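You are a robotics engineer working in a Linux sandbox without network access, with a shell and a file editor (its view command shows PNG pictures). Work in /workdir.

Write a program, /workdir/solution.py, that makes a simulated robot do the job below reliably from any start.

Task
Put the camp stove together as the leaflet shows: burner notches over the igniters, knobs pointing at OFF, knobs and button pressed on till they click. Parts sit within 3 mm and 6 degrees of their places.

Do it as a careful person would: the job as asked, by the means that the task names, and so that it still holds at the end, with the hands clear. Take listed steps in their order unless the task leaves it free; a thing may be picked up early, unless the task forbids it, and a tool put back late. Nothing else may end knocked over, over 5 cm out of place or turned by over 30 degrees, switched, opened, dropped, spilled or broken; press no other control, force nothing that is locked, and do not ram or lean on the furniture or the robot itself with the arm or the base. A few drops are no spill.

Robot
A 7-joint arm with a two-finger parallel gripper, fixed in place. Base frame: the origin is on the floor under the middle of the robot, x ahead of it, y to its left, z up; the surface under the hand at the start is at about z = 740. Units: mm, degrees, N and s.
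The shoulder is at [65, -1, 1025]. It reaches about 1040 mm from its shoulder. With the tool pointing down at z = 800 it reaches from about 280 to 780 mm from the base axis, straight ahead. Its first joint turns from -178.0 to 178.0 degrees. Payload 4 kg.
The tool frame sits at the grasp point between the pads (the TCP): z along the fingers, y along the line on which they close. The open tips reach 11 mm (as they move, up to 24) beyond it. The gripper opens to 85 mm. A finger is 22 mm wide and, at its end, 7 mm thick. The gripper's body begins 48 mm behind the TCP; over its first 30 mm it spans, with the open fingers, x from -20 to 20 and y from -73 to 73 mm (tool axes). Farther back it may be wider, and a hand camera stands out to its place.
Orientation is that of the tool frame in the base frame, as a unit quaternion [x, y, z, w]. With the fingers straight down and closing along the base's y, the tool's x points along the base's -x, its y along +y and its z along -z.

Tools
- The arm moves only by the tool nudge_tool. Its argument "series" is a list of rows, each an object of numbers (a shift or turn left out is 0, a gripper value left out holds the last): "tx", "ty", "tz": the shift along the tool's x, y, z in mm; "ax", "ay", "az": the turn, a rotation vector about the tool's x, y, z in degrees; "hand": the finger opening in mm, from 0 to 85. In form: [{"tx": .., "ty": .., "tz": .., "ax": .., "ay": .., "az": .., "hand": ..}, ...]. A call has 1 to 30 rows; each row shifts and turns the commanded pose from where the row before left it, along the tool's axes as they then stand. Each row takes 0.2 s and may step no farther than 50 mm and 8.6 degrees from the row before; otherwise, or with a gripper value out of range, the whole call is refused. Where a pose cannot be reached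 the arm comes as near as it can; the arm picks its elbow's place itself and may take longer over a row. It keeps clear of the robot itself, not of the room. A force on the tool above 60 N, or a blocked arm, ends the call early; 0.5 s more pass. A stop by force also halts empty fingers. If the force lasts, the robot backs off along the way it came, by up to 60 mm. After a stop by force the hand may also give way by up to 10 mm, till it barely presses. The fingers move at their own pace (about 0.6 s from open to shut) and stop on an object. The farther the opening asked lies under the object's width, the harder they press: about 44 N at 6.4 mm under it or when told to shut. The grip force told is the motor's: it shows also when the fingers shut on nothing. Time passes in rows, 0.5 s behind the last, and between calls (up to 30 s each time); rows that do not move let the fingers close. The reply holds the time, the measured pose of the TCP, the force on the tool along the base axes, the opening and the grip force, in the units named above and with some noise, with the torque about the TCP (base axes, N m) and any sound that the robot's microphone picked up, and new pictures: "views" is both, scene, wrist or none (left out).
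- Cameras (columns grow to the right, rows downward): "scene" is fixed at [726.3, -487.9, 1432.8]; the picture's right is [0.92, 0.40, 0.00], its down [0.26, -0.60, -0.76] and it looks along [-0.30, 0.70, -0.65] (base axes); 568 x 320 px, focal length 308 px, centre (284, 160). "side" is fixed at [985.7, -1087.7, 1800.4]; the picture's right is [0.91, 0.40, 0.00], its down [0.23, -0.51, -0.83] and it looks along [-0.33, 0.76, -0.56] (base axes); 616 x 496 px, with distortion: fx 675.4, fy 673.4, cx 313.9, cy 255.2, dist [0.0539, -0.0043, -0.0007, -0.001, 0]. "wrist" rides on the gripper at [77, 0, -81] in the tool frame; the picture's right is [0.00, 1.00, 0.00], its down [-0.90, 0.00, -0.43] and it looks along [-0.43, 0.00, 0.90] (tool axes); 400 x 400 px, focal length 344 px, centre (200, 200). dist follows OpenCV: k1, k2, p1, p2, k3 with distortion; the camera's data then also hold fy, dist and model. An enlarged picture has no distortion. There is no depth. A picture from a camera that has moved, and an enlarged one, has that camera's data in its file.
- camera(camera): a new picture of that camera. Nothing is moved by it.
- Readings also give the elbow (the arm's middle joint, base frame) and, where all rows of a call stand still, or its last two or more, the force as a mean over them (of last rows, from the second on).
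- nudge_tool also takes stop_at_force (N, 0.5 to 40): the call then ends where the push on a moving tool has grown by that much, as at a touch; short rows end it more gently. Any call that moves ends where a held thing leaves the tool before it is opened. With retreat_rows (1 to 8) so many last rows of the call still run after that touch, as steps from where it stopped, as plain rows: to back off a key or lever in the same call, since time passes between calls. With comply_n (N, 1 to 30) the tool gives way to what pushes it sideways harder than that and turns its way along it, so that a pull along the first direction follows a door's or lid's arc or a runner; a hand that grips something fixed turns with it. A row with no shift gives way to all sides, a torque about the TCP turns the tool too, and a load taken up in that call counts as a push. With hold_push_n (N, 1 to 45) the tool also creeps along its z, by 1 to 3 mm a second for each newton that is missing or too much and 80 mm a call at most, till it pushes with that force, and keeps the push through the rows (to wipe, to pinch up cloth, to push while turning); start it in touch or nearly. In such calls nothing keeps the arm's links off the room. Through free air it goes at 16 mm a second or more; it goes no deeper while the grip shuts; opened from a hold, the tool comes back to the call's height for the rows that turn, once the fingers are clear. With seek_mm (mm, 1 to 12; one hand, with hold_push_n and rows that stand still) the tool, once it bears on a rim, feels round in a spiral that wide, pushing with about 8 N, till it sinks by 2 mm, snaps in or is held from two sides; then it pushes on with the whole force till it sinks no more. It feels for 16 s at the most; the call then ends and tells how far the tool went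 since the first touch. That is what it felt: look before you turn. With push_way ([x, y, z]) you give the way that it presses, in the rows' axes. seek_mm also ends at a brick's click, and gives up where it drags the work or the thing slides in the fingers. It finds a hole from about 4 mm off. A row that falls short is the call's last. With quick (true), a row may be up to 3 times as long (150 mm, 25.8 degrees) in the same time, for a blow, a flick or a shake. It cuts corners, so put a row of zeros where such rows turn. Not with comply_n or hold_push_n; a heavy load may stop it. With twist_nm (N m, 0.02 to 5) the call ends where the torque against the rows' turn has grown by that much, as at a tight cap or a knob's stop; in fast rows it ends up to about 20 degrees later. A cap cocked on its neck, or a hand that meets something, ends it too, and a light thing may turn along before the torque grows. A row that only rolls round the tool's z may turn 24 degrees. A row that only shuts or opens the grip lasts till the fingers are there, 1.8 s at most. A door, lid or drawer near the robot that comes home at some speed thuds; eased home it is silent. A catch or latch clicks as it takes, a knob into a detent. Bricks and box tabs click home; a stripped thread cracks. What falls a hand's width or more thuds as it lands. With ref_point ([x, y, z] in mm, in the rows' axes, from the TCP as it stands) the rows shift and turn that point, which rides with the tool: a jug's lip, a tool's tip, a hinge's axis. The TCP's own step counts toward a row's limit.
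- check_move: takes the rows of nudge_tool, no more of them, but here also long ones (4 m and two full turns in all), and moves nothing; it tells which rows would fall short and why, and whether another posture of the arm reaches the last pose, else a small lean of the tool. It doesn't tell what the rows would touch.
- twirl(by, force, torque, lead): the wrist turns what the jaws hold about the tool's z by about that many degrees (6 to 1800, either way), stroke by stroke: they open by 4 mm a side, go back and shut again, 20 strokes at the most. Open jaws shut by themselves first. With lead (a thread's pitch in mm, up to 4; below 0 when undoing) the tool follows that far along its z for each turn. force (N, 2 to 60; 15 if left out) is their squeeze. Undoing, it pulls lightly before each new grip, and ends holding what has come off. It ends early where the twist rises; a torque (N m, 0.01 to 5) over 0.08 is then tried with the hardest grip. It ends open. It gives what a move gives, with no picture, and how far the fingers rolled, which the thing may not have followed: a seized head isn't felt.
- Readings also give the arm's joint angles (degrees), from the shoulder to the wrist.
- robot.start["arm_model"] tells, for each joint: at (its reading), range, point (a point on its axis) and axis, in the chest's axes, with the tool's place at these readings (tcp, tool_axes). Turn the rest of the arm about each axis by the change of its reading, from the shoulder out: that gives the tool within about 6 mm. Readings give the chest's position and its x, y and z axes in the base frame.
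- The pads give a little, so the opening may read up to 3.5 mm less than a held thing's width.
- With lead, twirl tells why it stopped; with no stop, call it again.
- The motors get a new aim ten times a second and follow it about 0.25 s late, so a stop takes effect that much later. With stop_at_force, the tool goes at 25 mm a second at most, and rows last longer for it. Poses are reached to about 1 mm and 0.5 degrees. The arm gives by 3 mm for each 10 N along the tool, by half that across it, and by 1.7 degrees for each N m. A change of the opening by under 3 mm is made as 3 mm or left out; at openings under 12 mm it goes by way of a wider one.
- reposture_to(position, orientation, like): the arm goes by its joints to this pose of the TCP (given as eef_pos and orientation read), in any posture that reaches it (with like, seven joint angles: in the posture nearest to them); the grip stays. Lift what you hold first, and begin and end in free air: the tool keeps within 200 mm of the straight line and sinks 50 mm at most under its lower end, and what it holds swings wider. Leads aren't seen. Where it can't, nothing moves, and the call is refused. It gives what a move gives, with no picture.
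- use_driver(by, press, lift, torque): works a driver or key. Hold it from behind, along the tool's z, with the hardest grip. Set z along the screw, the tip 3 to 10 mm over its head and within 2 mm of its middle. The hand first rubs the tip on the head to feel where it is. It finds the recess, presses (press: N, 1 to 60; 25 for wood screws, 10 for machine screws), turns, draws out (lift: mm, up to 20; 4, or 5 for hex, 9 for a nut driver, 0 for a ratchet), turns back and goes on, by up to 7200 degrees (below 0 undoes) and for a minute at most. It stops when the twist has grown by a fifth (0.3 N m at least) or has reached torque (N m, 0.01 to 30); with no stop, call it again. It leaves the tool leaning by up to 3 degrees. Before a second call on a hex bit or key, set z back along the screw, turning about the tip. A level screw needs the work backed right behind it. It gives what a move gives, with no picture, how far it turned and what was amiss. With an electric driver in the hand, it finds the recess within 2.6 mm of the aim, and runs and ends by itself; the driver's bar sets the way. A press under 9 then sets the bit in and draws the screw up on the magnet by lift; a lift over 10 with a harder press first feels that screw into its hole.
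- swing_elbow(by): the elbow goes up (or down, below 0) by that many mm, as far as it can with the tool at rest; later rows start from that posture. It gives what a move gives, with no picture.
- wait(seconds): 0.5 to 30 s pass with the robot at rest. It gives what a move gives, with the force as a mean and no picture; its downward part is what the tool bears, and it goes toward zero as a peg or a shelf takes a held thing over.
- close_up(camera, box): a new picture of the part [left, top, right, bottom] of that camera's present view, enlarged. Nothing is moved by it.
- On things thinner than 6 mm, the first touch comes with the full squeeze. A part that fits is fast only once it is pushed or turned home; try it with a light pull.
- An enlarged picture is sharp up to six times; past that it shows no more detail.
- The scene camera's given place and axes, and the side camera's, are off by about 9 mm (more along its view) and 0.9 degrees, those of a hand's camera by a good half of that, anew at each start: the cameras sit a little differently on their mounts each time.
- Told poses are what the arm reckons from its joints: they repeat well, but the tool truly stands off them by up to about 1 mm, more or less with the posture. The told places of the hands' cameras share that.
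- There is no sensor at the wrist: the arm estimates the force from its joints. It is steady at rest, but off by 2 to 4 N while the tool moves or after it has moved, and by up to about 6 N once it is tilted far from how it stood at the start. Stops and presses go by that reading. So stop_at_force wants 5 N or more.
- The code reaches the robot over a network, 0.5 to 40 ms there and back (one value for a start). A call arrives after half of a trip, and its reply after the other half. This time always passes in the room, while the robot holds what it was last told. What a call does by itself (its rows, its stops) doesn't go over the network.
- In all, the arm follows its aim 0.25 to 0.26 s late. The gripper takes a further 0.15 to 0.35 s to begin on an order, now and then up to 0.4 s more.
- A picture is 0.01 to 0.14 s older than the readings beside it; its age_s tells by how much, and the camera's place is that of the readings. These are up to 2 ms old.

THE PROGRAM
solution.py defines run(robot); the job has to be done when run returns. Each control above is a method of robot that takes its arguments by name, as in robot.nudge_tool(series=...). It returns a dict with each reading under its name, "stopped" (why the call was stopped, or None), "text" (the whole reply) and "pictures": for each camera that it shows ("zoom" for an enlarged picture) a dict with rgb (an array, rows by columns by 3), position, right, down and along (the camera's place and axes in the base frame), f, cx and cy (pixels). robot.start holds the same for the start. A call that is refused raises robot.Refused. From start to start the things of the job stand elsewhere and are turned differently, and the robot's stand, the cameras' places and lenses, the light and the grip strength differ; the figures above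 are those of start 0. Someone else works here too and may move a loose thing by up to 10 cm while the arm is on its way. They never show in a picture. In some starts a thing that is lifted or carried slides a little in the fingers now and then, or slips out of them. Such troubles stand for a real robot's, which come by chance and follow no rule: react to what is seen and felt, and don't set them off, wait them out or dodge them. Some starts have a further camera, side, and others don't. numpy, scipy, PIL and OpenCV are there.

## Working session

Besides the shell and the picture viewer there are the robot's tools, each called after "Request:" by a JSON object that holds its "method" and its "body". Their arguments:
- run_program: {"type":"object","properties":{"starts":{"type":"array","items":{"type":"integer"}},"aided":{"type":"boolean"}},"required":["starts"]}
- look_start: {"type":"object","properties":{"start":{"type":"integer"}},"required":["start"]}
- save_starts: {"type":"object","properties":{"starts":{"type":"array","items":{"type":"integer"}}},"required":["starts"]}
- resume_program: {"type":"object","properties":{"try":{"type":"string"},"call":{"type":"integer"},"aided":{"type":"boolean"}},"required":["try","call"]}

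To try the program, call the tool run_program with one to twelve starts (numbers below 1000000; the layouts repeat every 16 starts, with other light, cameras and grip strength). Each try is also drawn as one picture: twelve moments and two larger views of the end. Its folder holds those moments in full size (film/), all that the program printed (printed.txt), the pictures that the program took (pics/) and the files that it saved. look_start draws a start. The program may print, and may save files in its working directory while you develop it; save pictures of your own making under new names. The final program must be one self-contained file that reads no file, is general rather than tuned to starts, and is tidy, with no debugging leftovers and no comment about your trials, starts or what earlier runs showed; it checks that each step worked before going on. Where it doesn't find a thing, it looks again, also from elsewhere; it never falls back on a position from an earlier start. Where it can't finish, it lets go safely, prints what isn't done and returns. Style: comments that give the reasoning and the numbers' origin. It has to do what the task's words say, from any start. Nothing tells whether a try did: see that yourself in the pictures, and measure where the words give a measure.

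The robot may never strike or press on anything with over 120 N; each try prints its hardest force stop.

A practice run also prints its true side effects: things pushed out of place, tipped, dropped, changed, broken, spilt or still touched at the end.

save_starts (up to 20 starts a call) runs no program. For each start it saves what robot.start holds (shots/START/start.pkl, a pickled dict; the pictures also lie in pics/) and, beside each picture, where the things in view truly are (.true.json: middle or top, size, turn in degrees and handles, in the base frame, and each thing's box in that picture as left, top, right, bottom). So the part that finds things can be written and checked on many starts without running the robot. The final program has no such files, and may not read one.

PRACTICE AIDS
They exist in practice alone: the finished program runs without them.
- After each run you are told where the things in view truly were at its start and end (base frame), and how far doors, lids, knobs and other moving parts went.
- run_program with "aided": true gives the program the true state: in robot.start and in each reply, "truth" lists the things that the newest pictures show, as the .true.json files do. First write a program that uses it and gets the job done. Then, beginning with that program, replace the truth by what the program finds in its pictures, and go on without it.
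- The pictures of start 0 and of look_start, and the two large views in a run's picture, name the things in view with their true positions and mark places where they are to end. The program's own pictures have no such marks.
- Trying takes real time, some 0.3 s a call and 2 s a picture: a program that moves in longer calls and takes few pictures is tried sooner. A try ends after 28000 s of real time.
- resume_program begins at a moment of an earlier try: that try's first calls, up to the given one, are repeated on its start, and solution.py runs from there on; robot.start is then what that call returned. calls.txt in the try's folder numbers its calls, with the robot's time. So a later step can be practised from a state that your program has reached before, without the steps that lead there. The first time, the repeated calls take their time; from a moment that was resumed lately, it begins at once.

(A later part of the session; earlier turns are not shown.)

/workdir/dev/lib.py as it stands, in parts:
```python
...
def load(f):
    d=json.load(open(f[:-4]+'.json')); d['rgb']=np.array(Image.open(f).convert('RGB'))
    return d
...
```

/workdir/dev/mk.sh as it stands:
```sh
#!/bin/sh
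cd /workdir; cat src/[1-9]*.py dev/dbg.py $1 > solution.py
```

Request:
{"method": "run_program", "body": {"starts": [225,226,227,228,229,230,231,232,233,234,235,236]}}

```text
start 225: the program ran to its end; ended at 539 s after 357 calls; force stops 0; side effects: none; picture: runs/042_start225/film.png
truly, at the start (base frame, mm): camp stove middle [410.0, 497.0, 782.0], turned -47.0 degrees; large drip bowl middle [-117.0, 651.0, 753.0], turned -137.0 degrees; large burner head middle [166.0, 426.0, 750.0], turned -163.0 degrees; large flame cap middle [45.0, 500.0, 746.0], turned 110.0 degrees; pan support middle [147.0, 761.0, 761.0], turned -57.0 degrees; small drip bowl middle [508.0, 54.0, 753.0], turned -86.0 degrees; small burner head middle [737.0, 66.0, 750.0], turned -19.0 degrees; small flame cap middle [410.0, 224.0, 746.0], turned 147.0 degrees; pan support middle [704.0, 271.0, 761.0], turned -35.0 degrees; stove knob middle [37.0, 644.0, 754.0], turned 68.0 degrees; stove knob middle [521.0, 213.0, 754.0], turned 148.0 degrees; igniter button middle [614.0, -30.0, 749.0], turned -1.0 degrees
truly, at the end (base frame, mm): camp stove middle [410.0, 497.0, 782.0], turned -47.0 degrees; large drip bowl middle [359.0, 592.0, 807.0], turned -139.0 degrees; large burner head middle [359.0, 591.0, 820.0], turned -48.0 degrees; large flame cap middle [360.0, 591.0, 830.0], turned 108.0 degrees; pan support middle [358.0, 591.0, 831.0], turned -47.0 degrees; small drip bowl middle [500.0, 440.0, 807.0], turned -87.0 degrees; small burner head middle [500.0, 440.0, 820.0], turned -47.0 degrees; small flame cap middle [499.0, 440.0, 830.0], turned 146.0 degrees; pan support middle [500.0, 440.0, 831.0], turned -47.0 degrees; stove knob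 middle [261.0, 500.0, 827.0], turned -45.0 degrees; stove knob middle [402.0, 349.0, 827.0], turned -49.0 degrees; igniter button middle [332.0, 425.0, 822.0], turned -4.0 degrees
knob, try 1: it was no longer where it had been seen
The stove is put together.

start 226: the program ran to its end; ended at 542 s after 355 calls; force stops 0; side effects: none; picture: runs/042_start226/film.png
truly, at the start (base frame, mm): camp stove middle [435.0, 445.0, 782.0], turned -50.0 degrees; large drip bowl middle [-51.0, 625.0, 753.0], turned 152.0 degrees; large burner head middle [91.0, 451.0, 750.0], turned 36.0 degrees; large flame cap middle [185.0, 577.0, 746.0], turned -42.0 degrees; pan support middle [164.0, 777.0, 761.0], turned 49.0 degrees; small drip bowl middle [597.0, -17.0, 753.0], turned -49.0 degrees; small burner head middle [433.0, 146.0, 750.0], turned -17.0 degrees; small flame cap middle [320.0, 228.0, 746.0], turned 180.0 degrees; pan support middle [754.0, 206.0, 761.0], turned 21.0 degrees; stove knob middle [93.0, 556.0, 754.0], turned -13.0 degrees; stove knob middle [679.0, 44.0, 754.0], turned -44.0 degrees; igniter button middle [720.0, -29.0, 749.0], turned 48.0 degrees
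truly, at the end (base frame, mm): camp stove middle [435.0, 445.0, 782.0], turned -50.0 degrees; large drip bowl middle [390.0, 540.0, 807.0], turned 148.0 degrees; large burner head middle [389.0, 541.0, 820.0], turned -50.0 degrees; large flame cap middle [389.0, 541.0, 830.0], turned -46.0 degrees; pan support middle [389.0, 542.0, 831.0], turned 40.0 degrees; small drip bowl middle [521.0, 384.0, 807.0], turned -54.0 degrees; small burner head middle [522.0, 384.0, 820.0], turned -50.0 degrees; small flame cap middle [521.0, 383.0, 830.0], turned 174.0 degrees; pan support middle [522.0, 383.0, 831.0], turned 40.0 degrees; stove knob middle [287.0, 456.0, 827.0], turned -52.0 degrees; stove knob middle [419.0, 298.0, 827.0], turned -51.0 degrees; igniter button middle [353.0, 377.0, 822.0], turned 43.0 degrees
The stove is put together.

start 227: the program ran to its end; ended at 1234 s after 595 calls; force stops 0; side effects: none; picture: runs/042_start227/film.png
truly, at the start (base frame, mm): camp stove middle [494.0, 423.0, 782.0], turned -45.0 degrees; large drip bowl middle [55.0, 620.0, 753.0], turned 8.0 degrees; large burner head middle [195.0, 401.0, 750.0], turned -29.0 degrees; large flame cap middle [167.0, 518.0, 746.0], turned -57.0 degrees; pan support middle [321.0, 724.0, 761.0], turned 152.0 degrees; small drip bowl middle [626.0, 16.0, 753.0], turned 52.0 degrees; small burner head middle [523.0, 84.0, 750.0], turned 115.0 degrees; small flame cap middle [286.0, 353.0, 746.0], turned 167.0 degrees; pan support middle [781.0, 237.0, 761.0], turned -33.0 degrees; stove knob middle [254.0, 548.0, 754.0], turned -56.0 degrees; stove knob middle [632.0, 177.0, 754.0], turned -87.0 degrees; igniter button middle [823.0, -12.0, 749.0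], turned 117.0 degrees
truly, at the end (base frame, mm): camp stove middle [494.0, 423.0, 782.0], turned -45.0 degrees; large drip bowl middle [439.0, 514.0, 807.0], turned 8.0 degrees; large burner head middle [440.0, 515.0, 820.0], turned -45.0 degrees; large flame cap middle [440.0, 515.0, 830.0], turned -57.0 degrees; pan support middle [439.0, 516.0, 831.0], turned 135.0 degrees; small drip bowl middle [586.0, 368.0, 807.0], turned 51.0 degrees; small burner head middle [586.0, 369.0, 820.0], turned -44.0 degrees; small flame cap middle [585.0, 369.0, 830.0], turned 167.0 degrees; pan support middle [585.0, 369.0, 831.0], turned -45.0 degrees; stove knob middle [346.0, 421.0, 827.0], turned -45.0 degrees; stove knob middle [663.0, 251.0, 758.0], turned -51.0 degrees; igniter button middle [823.0, -12.0, 749.0], turned 117.0 degrees; press leaflet middle [885.0, 475.0, 873.0], turned 135.0 degrees
large drip bowl, try 1: a move was stopped: stopped in row 3: the held thing left the tool; the commanded pose is now the measured one
knob, try 1: a move was stopped: stopped in row 4: the held thing left the tool; the commanded pose is now the measured one
knob, try 2: the hand could not get at it
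knob, try 3: the hand could not get at it
knob, try 4: the hand could not get at it
knob, try 5: it was not found on the table or the stove
knob, try 6: it was not found on the table or the stove
knob, try 7: the hand could not get at it
knob, try 8: the hand could not get at it
knob, try 9: the hand could not get at it
knob, try 10: the hand could not get at it
knob, try 11: the hand could not get at it
knob, try 12: the hand could not get at it
Given up: knob, after 12 tries.
Not put on: knob, igniter button.

start 228: the program ran to its end; ended at 668 s after 413 calls; force stops 0; side effects: none; picture: runs/042_start228/film.png
truly, at the start (base frame, mm): camp stove middle [600.0, 427.0, 782.0], turned -39.0 degrees; large drip bowl middle [93.0, 614.0, 753.0], turned 134.0 degrees; large burner head middle [291.0, 366.0, 750.0], turned 136.0 degrees; large flame cap middle [266.0, 581.0, 746.0], turned 74.0 degrees; pan support middle [340.0, 737.0, 761.0], turned -48.0 degrees; small drip bowl middle [682.0, 0.0, 753.0], turned 133.0 degrees; small burner head middle [537.0, 91.0, 750.0], turned 23.0 degrees; small flame cap middle [444.0, 237.0, 746.0], turned 116.0 degrees; pan support middle [881.0, 202.0, 761.0], turned 136.0 degrees; stove knob middle [195.0, 690.0, 754.0], turned 108.0 degrees; stove knob middle [753.0, 99.0, 754.0], turned -86.0 degrees; igniter button middle [808.0, -52.0, 749.0], turned -59.0 degrees
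truly, at the end (base frame, mm): camp stove middle [600.0, 427.0, 782.0], turned -39.0 degrees; large drip bowl middle [536.0, 512.0, 807.0], turned 140.0 degrees; large burner head middle [536.0, 513.0, 820.0], turned -39.0 degrees; large flame cap middle [536.0, 513.0, 830.0], turned 81.0 degrees; pan support middle [536.0, 512.0, 831.0], turned -39.0 degrees; small drip bowl middle [696.0, 383.0, 807.0], turned 141.0 degrees; small burner head middle [697.0, 383.0, 820.0], turned -39.0 degrees; small flame cap middle [697.0, 383.0, 830.0], turned 167.0 degrees; pan support middle [698.0, 384.0, 831.0], turned 141.0 degrees; stove knob middle [453.0, 408.0, 827.0], turned -39.0 degrees; stove knob middle [614.0, 280.0, 827.0], turned -38.0 degrees; igniter button middle [534.0, 344.0, 822.0], turned -56.0 degrees
small flame cap, try 1: a move was stopped: stopped in row 4: the held thing left the tool; the commanded pose is now the measured one
pan support, try 1: a move was stopped: stopped in row 4: the held thing left the tool; the commanded pose is now the measured one
The stove is put together.

start 229: the program ran to its end; ended at 498 s after 350 calls; force stops 0; side effects: none; picture: runs/042_start229/film.png
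truly, at the start (base frame, mm): camp stove middle [542.0, -53.0, 782.0], turned -89.0 degrees; large drip bowl middle [412.0, 435.0, 753.0], turned 3.0 degrees; large burner head middle [368.0, 231.0, 750.0], turned -106.0 degrees; large flame cap middle [343.0, 64.0, 746.0], turned 100.0 degrees; pan support middle [628.0, 293.0, 761.0], turned -109.0 degrees; small drip bowl middle [355.0, -496.0, 753.0], turned -115.0 degrees; small burner head middle [340.0, -151.0, 750.0], turned -30.0 degrees; small flame cap middle [334.0, -65.0, 746.0], turned 19.0 degrees; pan support middle [616.0, -430.0, 761.0], turned -83.0 degrees; stove knob middle [474.0, 223.0, 754.0], turned -51.0 degrees; stove knob middle [452.0, -345.0, 754.0], turned -127.0 degrees; igniter button middle [489.0, -490.0, 749.0], turned -177.0 degrees
truly, at the end (base frame, mm): camp stove middle [542.0, -53.0, 782.0], turned -89.0 degrees; large drip bowl middle [568.0, 51.0, 807.0], turned 4.0 degrees; large burner head middle [568.0, 51.0, 820.0], turned -90.0 degrees; large flame cap middle [568.0, 51.0, 830.0], turned 100.0 degrees; pan support middle [567.0, 50.0, 831.0], turned -89.0 degrees; small drip bowl middle [569.0, -155.0, 807.0], turned -114.0 degrees; small burner head middle [570.0, -155.0, 820.0], turned -89.0 degrees; small flame cap middle [570.0, -154.0, 830.0], turned 20.0 degrees; pan support middle [571.0, -156.0, 831.0], turned -89.0 degrees; stove knob middle [434.0, 49.0, 827.0], turned -90.0 degrees; stove knob middle [437.0, -157.0, 827.0], turned -89.0 degrees; igniter button middle [435.0, -54.0, 822.0], turned -176.0 degrees
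The stove is put together.

start 230: the program ran to its end; ended at 737 s after 453 calls; force stops 0; side effects: none; picture: runs/042_start230/film.png
truly, at the start (base frame, mm): camp stove middle [537.0, 358.0, 782.0], turned -45.0 degrees; large drip bowl middle [63.0, 484.0, 753.0], turned -136.0 degrees; large burner head middle [306.0, 278.0, 750.0], turned 107.0 degrees; large flame cap middle [166.0, 588.0, 746.0], turned 54.0 degrees; pan support middle [295.0, 681.0, 761.0], turned 42.0 degrees; small drip bowl middle [621.0, -16.0, 753.0], turned 141.0 degrees; small burner head middle [451.0, 176.0, 750.0], turned 156.0 degrees; small flame cap middle [499.0, 121.0, 746.0], turned -159.0 degrees; pan support middle [903.0, 61.0, 761.0], turned -47.0 degrees; stove knob middle [254.0, 439.0, 754.0], turned 132.0 degrees; stove knob middle [759.0, 102.0, 754.0], turned 115.0 degrees; igniter button middle [774.0, 11.0, 749.0], turned -152.0 degrees
truly, at the end (base frame, mm): camp stove middle [537.0, 358.0, 782.0], turned -45.0 degrees; large drip bowl middle [483.0, 450.0, 807.0], turned -135.0 degrees; large burner head middle [483.0, 450.0, 820.0], turned -44.0 degrees; large flame cap middle [483.0, 449.0, 830.0], turned 58.0 degrees; pan support middle [483.0, 449.0, 831.0], turned 45.0 degrees; small drip bowl middle [628.0, 304.0, 807.0], turned 140.0 degrees; small burner head middle [629.0, 304.0, 820.0], turned -45.0 degrees; small flame cap middle [629.0, 304.0, 830.0], turned -160.0 degrees; pan support middle [629.0, 304.0, 831.0], turned -45.0 degrees; stove knob middle [389.0, 355.0, 827.0], turned -44.0 degrees; stove knob middle [535.0, 210.0, 827.0], turned -46.0 degrees; igniter button middle [462.0, 283.0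, 822.0], turned -152.0 degrees
large flame cap, try 1: it was no longer where it had been seen
knob, try 1: the hand could not set it down as it held it
knob, try 2: a move was stopped: stopped in row 4: the held thing left the tool; the commanded pose is now the measured one
knob, try 3: it has to be stood on a free spot first
The stove is put together.

start 231: the program ran to its end; ended at 534 s after 347 calls; force stops 0; side effects: none; picture: runs/042_start231/film.png
truly, at the start (base frame, mm): camp stove middle [490.0, 491.0, 782.0], turned -46.0 degrees; large drip bowl middle [76.0, 679.0, 753.0], turned -41.0 degrees; large burner head middle [152.0, 499.0, 750.0], turned 156.0 degrees; large flame cap middle [260.0, 375.0, 746.0], turned 24.0 degrees; pan support middle [275.0, 761.0, 761.0], turned -54.0 degrees; small drip bowl middle [580.0, 58.0, 753.0], turned -25.0 degrees; small burner head middle [494.0, 140.0, 750.0], turned 85.0 degrees; small flame cap middle [391.0, 283.0, 746.0], turned -100.0 degrees; pan support middle [791.0, 260.0, 761.0], turned -54.0 degrees; stove knob middle [209.0, 602.0, 754.0], turned 117.0 degrees; stove knob middle [604.0, 193.0, 754.0], turned -111.0 degrees; igniter button middle [834.0, 98.0, 749.0], turned 37.0 degrees
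truly, at the end (base frame, mm): camp stove middle [490.0, 491.0, 782.0], turned -46.0 degrees; large drip bowl middle [437.0, 584.0, 807.0], turned -40.0 degrees; large burner head middle [437.0, 584.0, 820.0], turned -47.0 degrees; large flame cap middle [437.0, 584.0, 830.0], turned 68.0 degrees; pan support middle [438.0, 583.0, 831.0], turned -46.0 degrees; small drip bowl middle [581.0, 435.0, 807.0], turned -27.0 degrees; small burner head middle [581.0, 436.0, 820.0], turned -46.0 degrees; small flame cap middle [581.0, 436.0, 830.0], turned -101.0 degrees; pan support middle [581.0, 436.0, 831.0], turned -46.0 degrees; stove knob middle [342.0, 491.0, 827.0], turned -45.0 degrees; stove knob middle [485.0, 343.0, 827.0], turned -45.0 degrees; igniter button middle [413.0, 417.0, 822.0], turned 35.0 degrees
The stove is put together.

start 232: the program ran to its end; ended at 713 s after 448 calls; force stops 0; side effects: none; picture: runs/042_start232/film.png
truly, at the start (base frame, mm): camp stove middle [529.0, 464.0, 782.0], turned 132.0 degrees; large drip bowl middle [57.0, 682.0, 753.0], turned -148.0 degrees; large burner head middle [211.0, 476.0, 750.0], turned -71.0 degrees; large flame cap middle [273.0, 580.0, 746.0], turned -49.0 degrees; pan support middle [289.0, 787.0, 761.0], turned 43.0 degrees; small drip bowl middle [757.0, -4.0, 753.0], turned -132.0 degrees; small burner head middle [343.0, 321.0, 750.0], turned 179.0 degrees; small flame cap middle [427.0, 252.0, 746.0], turned 29.0 degrees; pan support middle [877.0, 213.0, 761.0], turned 51.0 degrees; stove knob middle [200.0, 628.0, 754.0], turned 2.0 degrees; stove knob middle [662.0, 184.0, 754.0], turned 58.0 degrees; igniter button middle [684.0, 61.0, 749.0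], turned 118.0 degrees
truly, at the end (base frame, mm): camp stove middle [529.0, 464.0, 782.0], turned 132.0 degrees; large drip bowl middle [578.0, 369.0, 807.0], turned -136.0 degrees; large burner head middle [579.0, 370.0, 820.0], turned 133.0 degrees; large flame cap middle [579.0, 370.0, 830.0], turned -51.0 degrees; pan support middle [440.0, 522.0, 831.0], turned 43.0 degrees; small drip bowl middle [440.0, 522.0, 807.0], turned -28.0 degrees; small burner head middle [440.0, 522.0, 820.0], turned 132.0 degrees; small flame cap middle [441.0, 522.0, 830.0], turned 26.0 degrees; pan support middle [579.0, 371.0, 831.0], turned 42.0 degrees; stove knob middle [539.0, 612.0, 827.0], turned 132.0 degrees; stove knob middle [677.0, 459.0, 827.0], turned 133.0 degrees; igniter button middle [608.0, 536.0, 822.0], turned 99.0 degrees; press leaflet middle [920.0, 510.0, 873.0], turned 135.0 degrees; stove leaflet middle [553.0, 884.0, 873.0], turned -38.0 degrees
large drip bowl, try 1: the fingers stood at 0.0 mm, not at its width
small drip bowl, try 1: it could not be made out in the fingers
large flame cap, try 1: a move was stopped: stopped in row 7: the held thing left the tool; the commanded pose is now the measured one
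The stove is put together.

start 233: the program ran to its end; ended at 724 s after 462 calls; force stops 0; side effects: none; picture: runs/042_start233/film.png
truly, at the start (base frame, mm): camp stove middle [565.0, 425.0, 782.0], turned -43.0 degrees; large drip bowl middle [46.0, 622.0, 753.0], turned 133.0 degrees; large burner head middle [233.0, 498.0, 750.0], turned 1.0 degrees; large flame cap middle [306.0, 567.0, 746.0], turned -74.0 degrees; pan support middle [386.0, 731.0, 761.0], turned -58.0 degrees; small drip bowl middle [728.0, 11.0, 753.0], turned -47.0 degrees; small burner head middle [364.0, 339.0, 750.0], turned -45.0 degrees; small flame cap middle [891.0, 33.0, 746.0], turned -94.0 degrees; pan support middle [913.0, 219.0, 761.0], turned 140.0 degrees; stove knob middle [176.0, 645.0, 754.0], turned -30.0 degrees; stove knob middle [686.0, 183.0, 754.0], turned 45.0 degrees; igniter button middle [686.0, 101.0, 749.0], turned -62.0 degrees
truly, at the end (base frame, mm): camp stove middle [565.0, 425.0, 782.0], turned -43.0 degrees; large drip bowl middle [508.0, 516.0, 807.0], turned 135.0 degrees; large burner head middle [508.0, 516.0, 820.0], turned -44.0 degrees; large flame cap middle [508.0, 516.0, 830.0], turned -73.0 degrees; pan support middle [508.0, 516.0, 831.0], turned -43.0 degrees; small drip bowl middle [659.0, 374.0, 807.0], turned -41.0 degrees; small burner head middle [658.0, 375.0, 820.0], turned -43.0 degrees; small flame cap middle [659.0, 374.0, 830.0], turned -93.0 degrees; pan support middle [658.0, 374.0, 831.0], turned 137.0 degrees; stove knob middle [567.0, 277.0, 827.0], turned -43.0 degrees; stove knob middle [417.0, 419.0, 827.0], turned -43.0 degrees; igniter button middle [492.0, 348.0, 822.0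], turned -60.0 degrees
small drip bowl, try 1: a move was stopped: stopped in row 5: the held thing left the tool; the commanded pose is now the measured one
large flame cap, try 1: a move was stopped: stopped in row 7: the held thing left the tool; the commanded pose is now the measured one
large flame cap, try 2: a move was stopped: stopped in row 5: the held thing left the tool; the commanded pose is now the measured one
knob, try 1: the fingers stood at 33.7 mm, not at its width
The stove is put together.

start 234: the program ran to its end; ended at 581 s after 385 calls; force stops 0; side effects: none; picture: runs/042_start234/film.png
truly, at the start (base frame, mm): camp stove middle [547.0, 345.0, 782.0], turned -43.0 degrees; large drip bowl middle [40.0, 511.0, 753.0], turned 5.0 degrees; large burner head middle [138.0, 344.0, 750.0], turned 93.0 degrees; large flame cap middle [214.0, 440.0, 746.0], turned -15.0 degrees; pan support middle [292.0, 676.0, 761.0], turned -57.0 degrees; small drip bowl middle [675.0, -106.0, 753.0], turned -32.0 degrees; small burner head middle [549.0, 7.0, 750.0], turned -115.0 degrees; small flame cap middle [460.0, 141.0, 746.0], turned 35.0 degrees; pan support middle [826.0, 125.0, 761.0], turned -40.0 degrees; stove knob middle [204.0, 554.0, 754.0], turned -16.0 degrees; stove knob middle [711.0, 41.0, 754.0], turned -104.0 degrees; igniter button middle [851.0, -80.0, 749.0], turned 83.0 degrees
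truly, at the end (base frame, mm): camp stove middle [547.0, 345.0, 782.0], turned -43.0 degrees; large drip bowl middle [491.0, 435.0, 807.0], turned 8.0 degrees; large burner head middle [490.0, 435.0, 820.0], turned -43.0 degrees; large flame cap middle [491.0, 435.0, 830.0], turned -14.0 degrees; pan support middle [491.0, 435.0, 831.0], turned -43.0 degrees; small drip bowl middle [641.0, 295.0, 807.0], turned -31.0 degrees; small burner head middle [641.0, 294.0, 820.0], turned -43.0 degrees; small flame cap middle [641.0, 295.0, 830.0], turned 82.0 degrees; pan support middle [642.0, 294.0, 831.0], turned -43.0 degrees; stove knob middle [399.0, 338.0, 827.0], turned -46.0 degrees; stove knob middle [550.0, 197.0, 827.0], turned -43.0 degrees; igniter button middle [475.0, 268.0, 822.0], turned 70.0 degrees
knob, try 1: it did not click
The stove is put together.

start 235: the program ran to its end; ended at 540 s after 361 calls; force stops 0; side effects: none; picture: runs/042_start235/film.png
truly, at the start (base frame, mm): camp stove middle [471.0, 556.0, 782.0], turned -43.0 degrees; large drip bowl middle [-28.0, 724.0, 753.0], turned 8.0 degrees; large burner head middle [238.0, 490.0, 750.0], turned 68.0 degrees; large flame cap middle [145.0, 578.0, 746.0], turned -64.0 degrees; pan support middle [245.0, 856.0, 761.0], turned 62.0 degrees; small drip bowl middle [608.0, 81.0, 753.0], turned -46.0 degrees; small burner head middle [284.0, 363.0, 750.0], turned -44.0 degrees; small flame cap middle [435.0, 248.0, 746.0], turned 58.0 degrees; pan support middle [752.0, 294.0, 761.0], turned -30.0 degrees; stove knob middle [207.0, 677.0, 754.0], turned 15.0 degrees; stove knob middle [495.0, 218.0, 754.0], turned -146.0 degrees; igniter button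 middle [736.0, 107.0, 749.0], turned -112.0 degrees
truly, at the end (base frame, mm): camp stove middle [471.0, 556.0, 782.0], turned -43.0 degrees; large drip bowl middle [414.0, 647.0, 807.0], turned 10.0 degrees; large burner head middle [415.0, 647.0, 820.0], turned -43.0 degrees; large flame cap middle [415.0, 647.0, 830.0], turned -63.0 degrees; pan support middle [415.0, 646.0, 831.0], turned 47.0 degrees; small drip bowl middle [565.0, 506.0, 807.0], turned -44.0 degrees; small burner head middle [565.0, 505.0, 820.0], turned -44.0 degrees; small flame cap middle [565.0, 506.0, 830.0], turned 0.0 degrees; pan support middle [565.0, 506.0, 831.0], turned -43.0 degrees; stove knob middle [323.0, 549.0, 827.0], turned -44.0 degrees; stove knob middle [473.0, 408.0, 827.0], turned -43.0 degrees; igniter button middle [398.0, 479.0, 822.0], turned -110.0 degrees
The stove is put together.

start 236: the program ran to its end; ended at 576 s after 380 calls; force stops 0; side effects: none; picture: runs/042_start236/film.png
truly, at the start (base frame, mm): camp stove middle [444.0, 487.0, 782.0], turned -44.0 degrees; large drip bowl middle [-25.0, 706.0, 753.0], turned -108.0 degrees; large burner head middle [156.0, 580.0, 750.0], turned -38.0 degrees; large flame cap middle [299.0, 311.0, 746.0], turned 85.0 degrees; pan support middle [229.0, 794.0, 761.0], turned 150.0 degrees; small drip bowl middle [582.0, 102.0, 753.0], turned 134.0 degrees; small burner head middle [446.0, 183.0, 750.0], turned -101.0 degrees; small flame cap middle [543.0, 214.0, 746.0], turned 112.0 degrees; pan support middle [744.0, 289.0, 761.0], turned 143.0 degrees; stove knob middle [87.0, 632.0, 754.0], turned -12.0 degrees; stove knob middle [684.0, 145.0, 754.0], turned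 147.0 degrees; igniter button middle [726.0, 113.0, 749.0], turned -59.0 degrees
truly, at the end (base frame, mm): camp stove middle [444.0, 487.0, 782.0], turned -44.0 degrees; large drip bowl middle [388.0, 578.0, 807.0], turned -107.0 degrees; large burner head middle [388.0, 578.0, 820.0], turned -44.0 degrees; large flame cap middle [389.0, 578.0, 830.0], turned 41.0 degrees; pan support middle [389.0, 578.0, 831.0], turned 136.0 degrees; small drip bowl middle [537.0, 436.0, 807.0], turned 137.0 degrees; small burner head middle [537.0, 436.0, 820.0], turned -44.0 degrees; small flame cap middle [537.0, 435.0, 830.0], turned 106.0 degrees; pan support middle [538.0, 436.0, 831.0], turned 136.0 degrees; stove knob middle [296.0, 482.0, 827.0], turned -44.0 degrees; stove knob middle [445.0, 339.0, 827.0], turned -43.0 degrees; igniter button middle [371.0, 410.0, 822.0], turned -53.0 degrees
small flame cap, try 1: a move was stopped: stopped in row 3: the held thing left the tool; the commanded pose is now the measured one
The stove is put together.
```

```bash
cd /workdir; cp solution.py /tmp/solution_042.py; sh dev/mk.sh; ls runs/042_start227/pics | tail -8; ls runs/042_start227/pics | wc -l; ls runs/042_start227/pics | sed -n 95,125p | tr '\n' ' '
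```

```text
639_zoom.json
639_zoom.png
640_zoom.json
640_zoom.png
643_zoom.json
643_zoom.png
647_zoom.json
647_zoom.png
484
138_wrist.json 138_wrist.png 141_zoom.json 141_zoom.png 145_zoom.json 145_zoom.png 150_wrist.json 150_wrist.png 151_zoom.json 151_zoom.png 153_wrist.json 153_wrist.png 154_zoom.json 154_zoom.png 158_zoom.json 158_zoom.png 164_zoom.json 164_zoom.png 165_wrist.json 165_wrist.png 169_zoom.json 169_zoom.png 172_zoom.json 172_zoom.png 179_wrist.json 179_wrist.png 180_zoom.json 180_zoom.png 182_wrist.json 182_wrist.png 183_zoom.json 
```

Request:
{"method": "run_program", "body": {"starts": [227,230,232,233,234]}}

```text
start 227: the program ran to its end; ended at 626 s after 403 calls; force stops 0; side effects: none; picture: runs/043_start227/film.png
truly, at the start (base frame, mm): camp stove middle [494.0, 423.0, 782.0], turned -45.0 degrees; large drip bowl middle [55.0, 620.0, 753.0], turned 8.0 degrees; large burner head middle [195.0, 401.0, 750.0], turned -29.0 degrees; large flame cap middle [167.0, 518.0, 746.0], turned -57.0 degrees; pan support middle [321.0, 724.0, 761.0], turned 152.0 degrees; small drip bowl middle [626.0, 16.0, 753.0], turned 52.0 degrees; small burner head middle [523.0, 84.0, 750.0], turned 115.0 degrees; small flame cap middle [286.0, 353.0, 746.0], turned 167.0 degrees; pan support middle [781.0, 237.0, 761.0], turned -33.0 degrees; stove knob middle [254.0, 548.0, 754.0], turned -56.0 degrees; stove knob middle [632.0, 177.0, 754.0], turned -87.0 degrees; igniter button middle [823.0, -12.0, 749.0], turned 117.0 degrees
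truly, at the end (base frame, mm): camp stove middle [494.0, 423.0, 782.0], turned -45.0 degrees; large drip bowl middle [440.0, 515.0, 807.0], turned 9.0 degrees; large burner head middle [440.0, 515.0, 820.0], turned -44.0 degrees; large flame cap middle [440.0, 515.0, 830.0], turned -57.0 degrees; pan support middle [439.0, 515.0, 831.0], turned 135.0 degrees; small drip bowl middle [587.0, 369.0, 807.0], turned 52.0 degrees; small burner head middle [586.0, 370.0, 820.0], turned -44.0 degrees; small flame cap middle [585.0, 369.0, 830.0], turned 160.0 degrees; pan support middle [585.0, 370.0, 831.0], turned -45.0 degrees; stove knob middle [346.0, 421.0, 827.0], turned -46.0 degrees; stove knob middle [491.0, 275.0, 827.0], turned -46.0 degrees; igniter button middle [419.0, 348.0, 822.0], turned 115.0 degrees
large drip bowl, try 1: a move was stopped: stopped in row 5: the held thing left the tool; the commanded pose is now the measured one
large burner head, try 1: a move was stopped: stopped in row 6: the held thing left the tool; the commanded pose is now the measured one
small flame cap, try 1: it was no longer where it had been seen
The stove is put together.

start 230: the program ran to its end; ended at 654 s after 411 calls; force stops 0; side effects: none; picture: runs/043_start230/film.png
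truly, at the start (base frame, mm): camp stove middle [537.0, 358.0, 782.0], turned -45.0 degrees; large drip bowl middle [63.0, 484.0, 753.0], turned -136.0 degrees; large burner head middle [306.0, 278.0, 750.0], turned 107.0 degrees; large flame cap middle [166.0, 588.0, 746.0], turned 54.0 degrees; pan support middle [295.0, 681.0, 761.0], turned 42.0 degrees; small drip bowl middle [621.0, -16.0, 753.0], turned 141.0 degrees; small burner head middle [451.0, 176.0, 750.0], turned 156.0 degrees; small flame cap middle [499.0, 121.0, 746.0], turned -159.0 degrees; pan support middle [903.0, 61.0, 761.0], turned -47.0 degrees; stove knob middle [254.0, 439.0, 754.0], turned 132.0 degrees; stove knob middle [759.0, 102.0, 754.0], turned 115.0 degrees; igniter button middle [774.0, 11.0, 749.0], turned -152.0 degrees
truly, at the end (base frame, mm): camp stove middle [537.0, 358.0, 782.0], turned -45.0 degrees; large drip bowl middle [482.0, 450.0, 807.0], turned -135.0 degrees; large burner head middle [483.0, 450.0, 820.0], turned -45.0 degrees; large flame cap middle [483.0, 450.0, 830.0], turned 54.0 degrees; pan support middle [482.0, 449.0, 831.0], turned 45.0 degrees; small drip bowl middle [629.0, 305.0, 807.0], turned 142.0 degrees; small burner head middle [629.0, 305.0, 820.0], turned -45.0 degrees; small flame cap middle [628.0, 304.0, 830.0], turned -159.0 degrees; pan support middle [629.0, 304.0, 831.0], turned -45.0 degrees; stove knob middle [389.0, 355.0, 827.0], turned -43.0 degrees; stove knob middle [535.0, 210.0, 827.0], turned -49.0 degrees; igniter button middle [462.0, 283.0, 822.0], turned -151.0 degrees
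large drip bowl, try 1: a move was stopped: stopped in row 5: the held thing left the tool; the commanded pose is now the measured one
small drip bowl, try 1: a move was stopped: stopped in row 5: the held thing left the tool; the commanded pose is now the measured one
small burner head, try 1: it was no longer where it had been seen
The stove is put together.

start 232: the program ran to its end; ended at 560 s after 378 calls; force stops 0; side effects: none; picture: runs/043_start232/film.png
truly, at the start (base frame, mm): camp stove middle [529.0, 464.0, 782.0], turned 132.0 degrees; large drip bowl middle [57.0, 682.0, 753.0], turned -148.0 degrees; large burner head middle [211.0, 476.0, 750.0], turned -71.0 degrees; large flame cap middle [273.0, 580.0, 746.0], turned -49.0 degrees; pan support middle [289.0, 787.0, 761.0], turned 43.0 degrees; small drip bowl middle [757.0, -4.0, 753.0], turned -132.0 degrees; small burner head middle [343.0, 321.0, 750.0], turned 179.0 degrees; small flame cap middle [427.0, 252.0, 746.0], turned 29.0 degrees; pan support middle [877.0, 213.0, 761.0], turned 51.0 degrees; stove knob middle [200.0, 628.0, 754.0], turned 2.0 degrees; stove knob middle [662.0, 184.0, 754.0], turned 58.0 degrees; igniter button middle [684.0, 61.0, 749.0], turned 118.0 degrees
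truly, at the end (base frame, mm): camp stove middle [529.0, 464.0, 782.0], turned 132.0 degrees; large drip bowl middle [578.0, 370.0, 807.0], turned -150.0 degrees; large burner head middle [579.0, 371.0, 820.0], turned 132.0 degrees; large flame cap middle [579.0, 370.0, 830.0], turned -51.0 degrees; pan support middle [441.0, 523.0, 831.0], turned 43.0 degrees; small drip bowl middle [441.0, 523.0, 807.0], turned -135.0 degrees; small burner head middle [440.0, 523.0, 820.0], turned 132.0 degrees; small flame cap middle [440.0, 523.0, 830.0], turned 26.0 degrees; pan support middle [579.0, 370.0, 831.0], turned 43.0 degrees; stove knob middle [539.0, 612.0, 827.0], turned 132.0 degrees; stove knob middle [677.0, 460.0, 827.0], turned 132.0 degrees; igniter button middle [608.0, 536.0, 822.0], turned 115.0 degrees; stove leaflet middle [553.0, 884.0, 873.0], turned -38.0 degrees; press leaflet middle [920.0, 510.0, 873.0], turned 135.0 degrees
pan support, try 1: a move was stopped: stopped in row 5: the held thing left the tool; the commanded pose is now the measured one
The stove is put together.

start 233: the program ran to its end; ended at 501 s after 351 calls; force stops 0; side effects: none; picture: runs/043_start233/film.png
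truly, at the start (base frame, mm): camp stove middle [565.0, 425.0, 782.0], turned -43.0 degrees; large drip bowl middle [46.0, 622.0, 753.0], turned 133.0 degrees; large burner head middle [233.0, 498.0, 750.0], turned 1.0 degrees; large flame cap middle [306.0, 567.0, 746.0], turned -74.0 degrees; pan support middle [386.0, 731.0, 761.0], turned -58.0 degrees; small drip bowl middle [728.0, 11.0, 753.0], turned -47.0 degrees; small burner head middle [364.0, 339.0, 750.0], turned -45.0 degrees; small flame cap middle [891.0, 33.0, 746.0], turned -94.0 degrees; pan support middle [913.0, 219.0, 761.0], turned 140.0 degrees; stove knob middle [176.0, 645.0, 754.0], turned -30.0 degrees; stove knob middle [686.0, 183.0, 754.0], turned 45.0 degrees; igniter button middle [686.0, 101.0, 749.0], turned -62.0 degrees
truly, at the end (base frame, mm): camp stove middle [565.0, 425.0, 782.0], turned -43.0 degrees; large drip bowl middle [509.0, 515.0, 807.0], turned 135.0 degrees; large burner head middle [509.0, 516.0, 820.0], turned -43.0 degrees; large flame cap middle [509.0, 516.0, 830.0], turned -71.0 degrees; pan support middle [509.0, 516.0, 831.0], turned -43.0 degrees; small drip bowl middle [657.0, 374.0, 807.0], turned -46.0 degrees; small burner head middle [659.0, 374.0, 820.0], turned -43.0 degrees; small flame cap middle [659.0, 374.0, 830.0], turned -93.0 degrees; pan support middle [659.0, 374.0, 831.0], turned 136.0 degrees; stove knob middle [417.0, 419.0, 827.0], turned -45.0 degrees; stove knob middle [567.0, 277.0, 827.0], turned -44.0 degrees; igniter button middle [492.0, 348.0, 822.0], turned -60.0 degrees
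The stove is put together.

start 234: the program ran to its end; ended at 490 s after 345 calls; force stops 0; side effects: none; picture: runs/043_start234/film.png
truly, at the start (base frame, mm): camp stove middle [547.0, 345.0, 782.0], turned -43.0 degrees; large drip bowl middle [40.0, 511.0, 753.0], turned 5.0 degrees; large burner head middle [138.0, 344.0, 750.0], turned 93.0 degrees; large flame cap middle [214.0, 440.0, 746.0], turned -15.0 degrees; pan support middle [292.0, 676.0, 761.0], turned -57.0 degrees; small drip bowl middle [675.0, -106.0, 753.0], turned -32.0 degrees; small burner head middle [549.0, 7.0, 750.0], turned -115.0 degrees; small flame cap middle [460.0, 141.0, 746.0], turned 35.0 degrees; pan support middle [826.0, 125.0, 761.0], turned -40.0 degrees; stove knob middle [204.0, 554.0, 754.0], turned -16.0 degrees; stove knob middle [711.0, 41.0, 754.0], turned -104.0 degrees; igniter button middle [851.0, -80.0, 749.0], turned 83.0 degrees
truly, at the end (base frame, mm): camp stove middle [547.0, 345.0, 782.0], turned -43.0 degrees; large drip bowl middle [491.0, 434.0, 807.0], turned 7.0 degrees; large burner head middle [490.0, 435.0, 820.0], turned -43.0 degrees; large flame cap middle [490.0, 435.0, 830.0], turned -14.0 degrees; pan support middle [491.0, 436.0, 831.0], turned -43.0 degrees; small drip bowl middle [641.0, 293.0, 807.0], turned -31.0 degrees; small burner head middle [641.0, 295.0, 820.0], turned -44.0 degrees; small flame cap middle [640.0, 295.0, 830.0], turned 82.0 degrees; pan support middle [640.0, 294.0, 831.0], turned -43.0 degrees; stove knob middle [399.0, 338.0, 827.0], turned -44.0 degrees; stove knob middle [550.0, 197.0, 827.0], turned -45.0 degrees; igniter button middle [475.0, 268.0, 822.0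], turned 70.0 degrees
The stove is put together.
```

```bash
cd /workdir; cat dev/mont.py | head -20; for s in 227 230 232 233 234; do echo == $s; python - <<EOF
import glob,json,os
import numpy as np
fs=sorted(glob.glob('runs/042_start$s/pics/*.json'))
print(len(fs), list(json.load(open(fs[-1])).keys())) if $s==227 else None
EOF
done; grep -c . runs/042_start227/calls.txt; sed -n 285,330p runs/042_start227/calls.txt | awk '{printf "%s:%s:%s ", $1,$2,substr($4,1,5)}'; ls runs/042_start227/pics/*.png | sed 's#.*/##; s/.png//' | awk -F_ '$1>290 && $1<400' | tr '\n' ' '
```

```text
import sys,cv2,numpy as np
def mont(out,files,cols,size=500,gain=1.0,gamma=1.0):
    ims=[]
    for f in files:
        im=cv2.imread(f) if isinstance(f,str) else f
        s=size/max(im.shape[:2]); im=cv2.resize(im,None,fx=s,fy=s,interpolation=cv2.INTER_CUBIC)
        im=(255*np.clip(im/255.*gain,0,1)**gamma).astype(np.uint8)
        c=np.zeros((size,size,3),np.uint8); c[:im.shape[0],:im.shape[1]]=im[:size,:size]
        if isinstance(f,str): cv2.putText(c,f.split('/')[-1][:-4],(4,16),0,0.5,(0,255,255),1)
        ims.append(c)
    while len(ims)%cols: ims.append(np.zeros_like(ims[0]))
    cv2.imwrite(out,np.vstack([np.hstack(ims[i:i+cols]) for i in range(0,len(ims),cols)]))
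if __name__=='__main__':
    mont(sys.argv[1],sys.argv[4:],int(sys.argv[2]),int(sys.argv[3]),1.15,0.7)
== 227
242 ['position', 'right', 'down', 'along', 'f', 'cx', 'cy', 'age_s']
== 230
== 232
== 233
== 234
595
285:476.3:nudge 286:478.1:nudge 287:478.1:camer 288:478.2:close 289:480.9:nudge 290:481.0:camer 291:482.4:close 292:486.5:nudge 293:488.1:nudge 294:488.1:close 295:489.2:nudge 296:491.6:nudge 297:493.1:nudge 298:495.2:nudge 299:496.6:nudge 300:497.6:nudge 301:499.1:nudge 302:500.6:nudge 303:502.4:nudge 304:502.5:camer 305:502.8:close 306:505.9:close 307:511.9:nudge 308:512.8:nudge 309:512.9:close 310:513.9:nudge 311:518.8:nudge 312:519.8:nudge 313:519.8:close 314:530.1:nudge 315:532.0:nudge 316:532.1:camer 317:532.4:close 318:535.6:close 319:543.9:nudge 320:544.9:nudge 321:544.9:close 322:545.9:nudge 323:550.9:nudge 324:551.8:nudge 325:551.8:close 326:560.9:nudge 327:565.9:nudge 328:566.8:nudge 329:566.8:close 330:567.8:nudge 291_zoom 295_zoom 301_zoom 302_wrist 305_zoom 308_zoom 323_wrist 324_zoom 326_wrist 327_zoom 330_zoom 341_wrist 342_zoom 343_zoom 346_zoom 351_zoom 354_wrist 355_zoom 356_zoom 359_zoom 364_zoom 368_zoom 372_zoom 376_wrist 377_zoom 378_zoom 381_zoom 385_zoom 390_zoom 393_zoom 395_wrist 396_zoom 397_zoom 
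```

```bash
cd /workdir; cd runs/042_start227/pics; python /workdir/dev/mont.py /tmp/m.png 4 300 341_wrist.png 342_zoom.png 346_zoom.png 351_zoom.png 354_wrist.png 355_zoom.png 359_zoom.png 364_zoom.png
```

```text
(no output)
```

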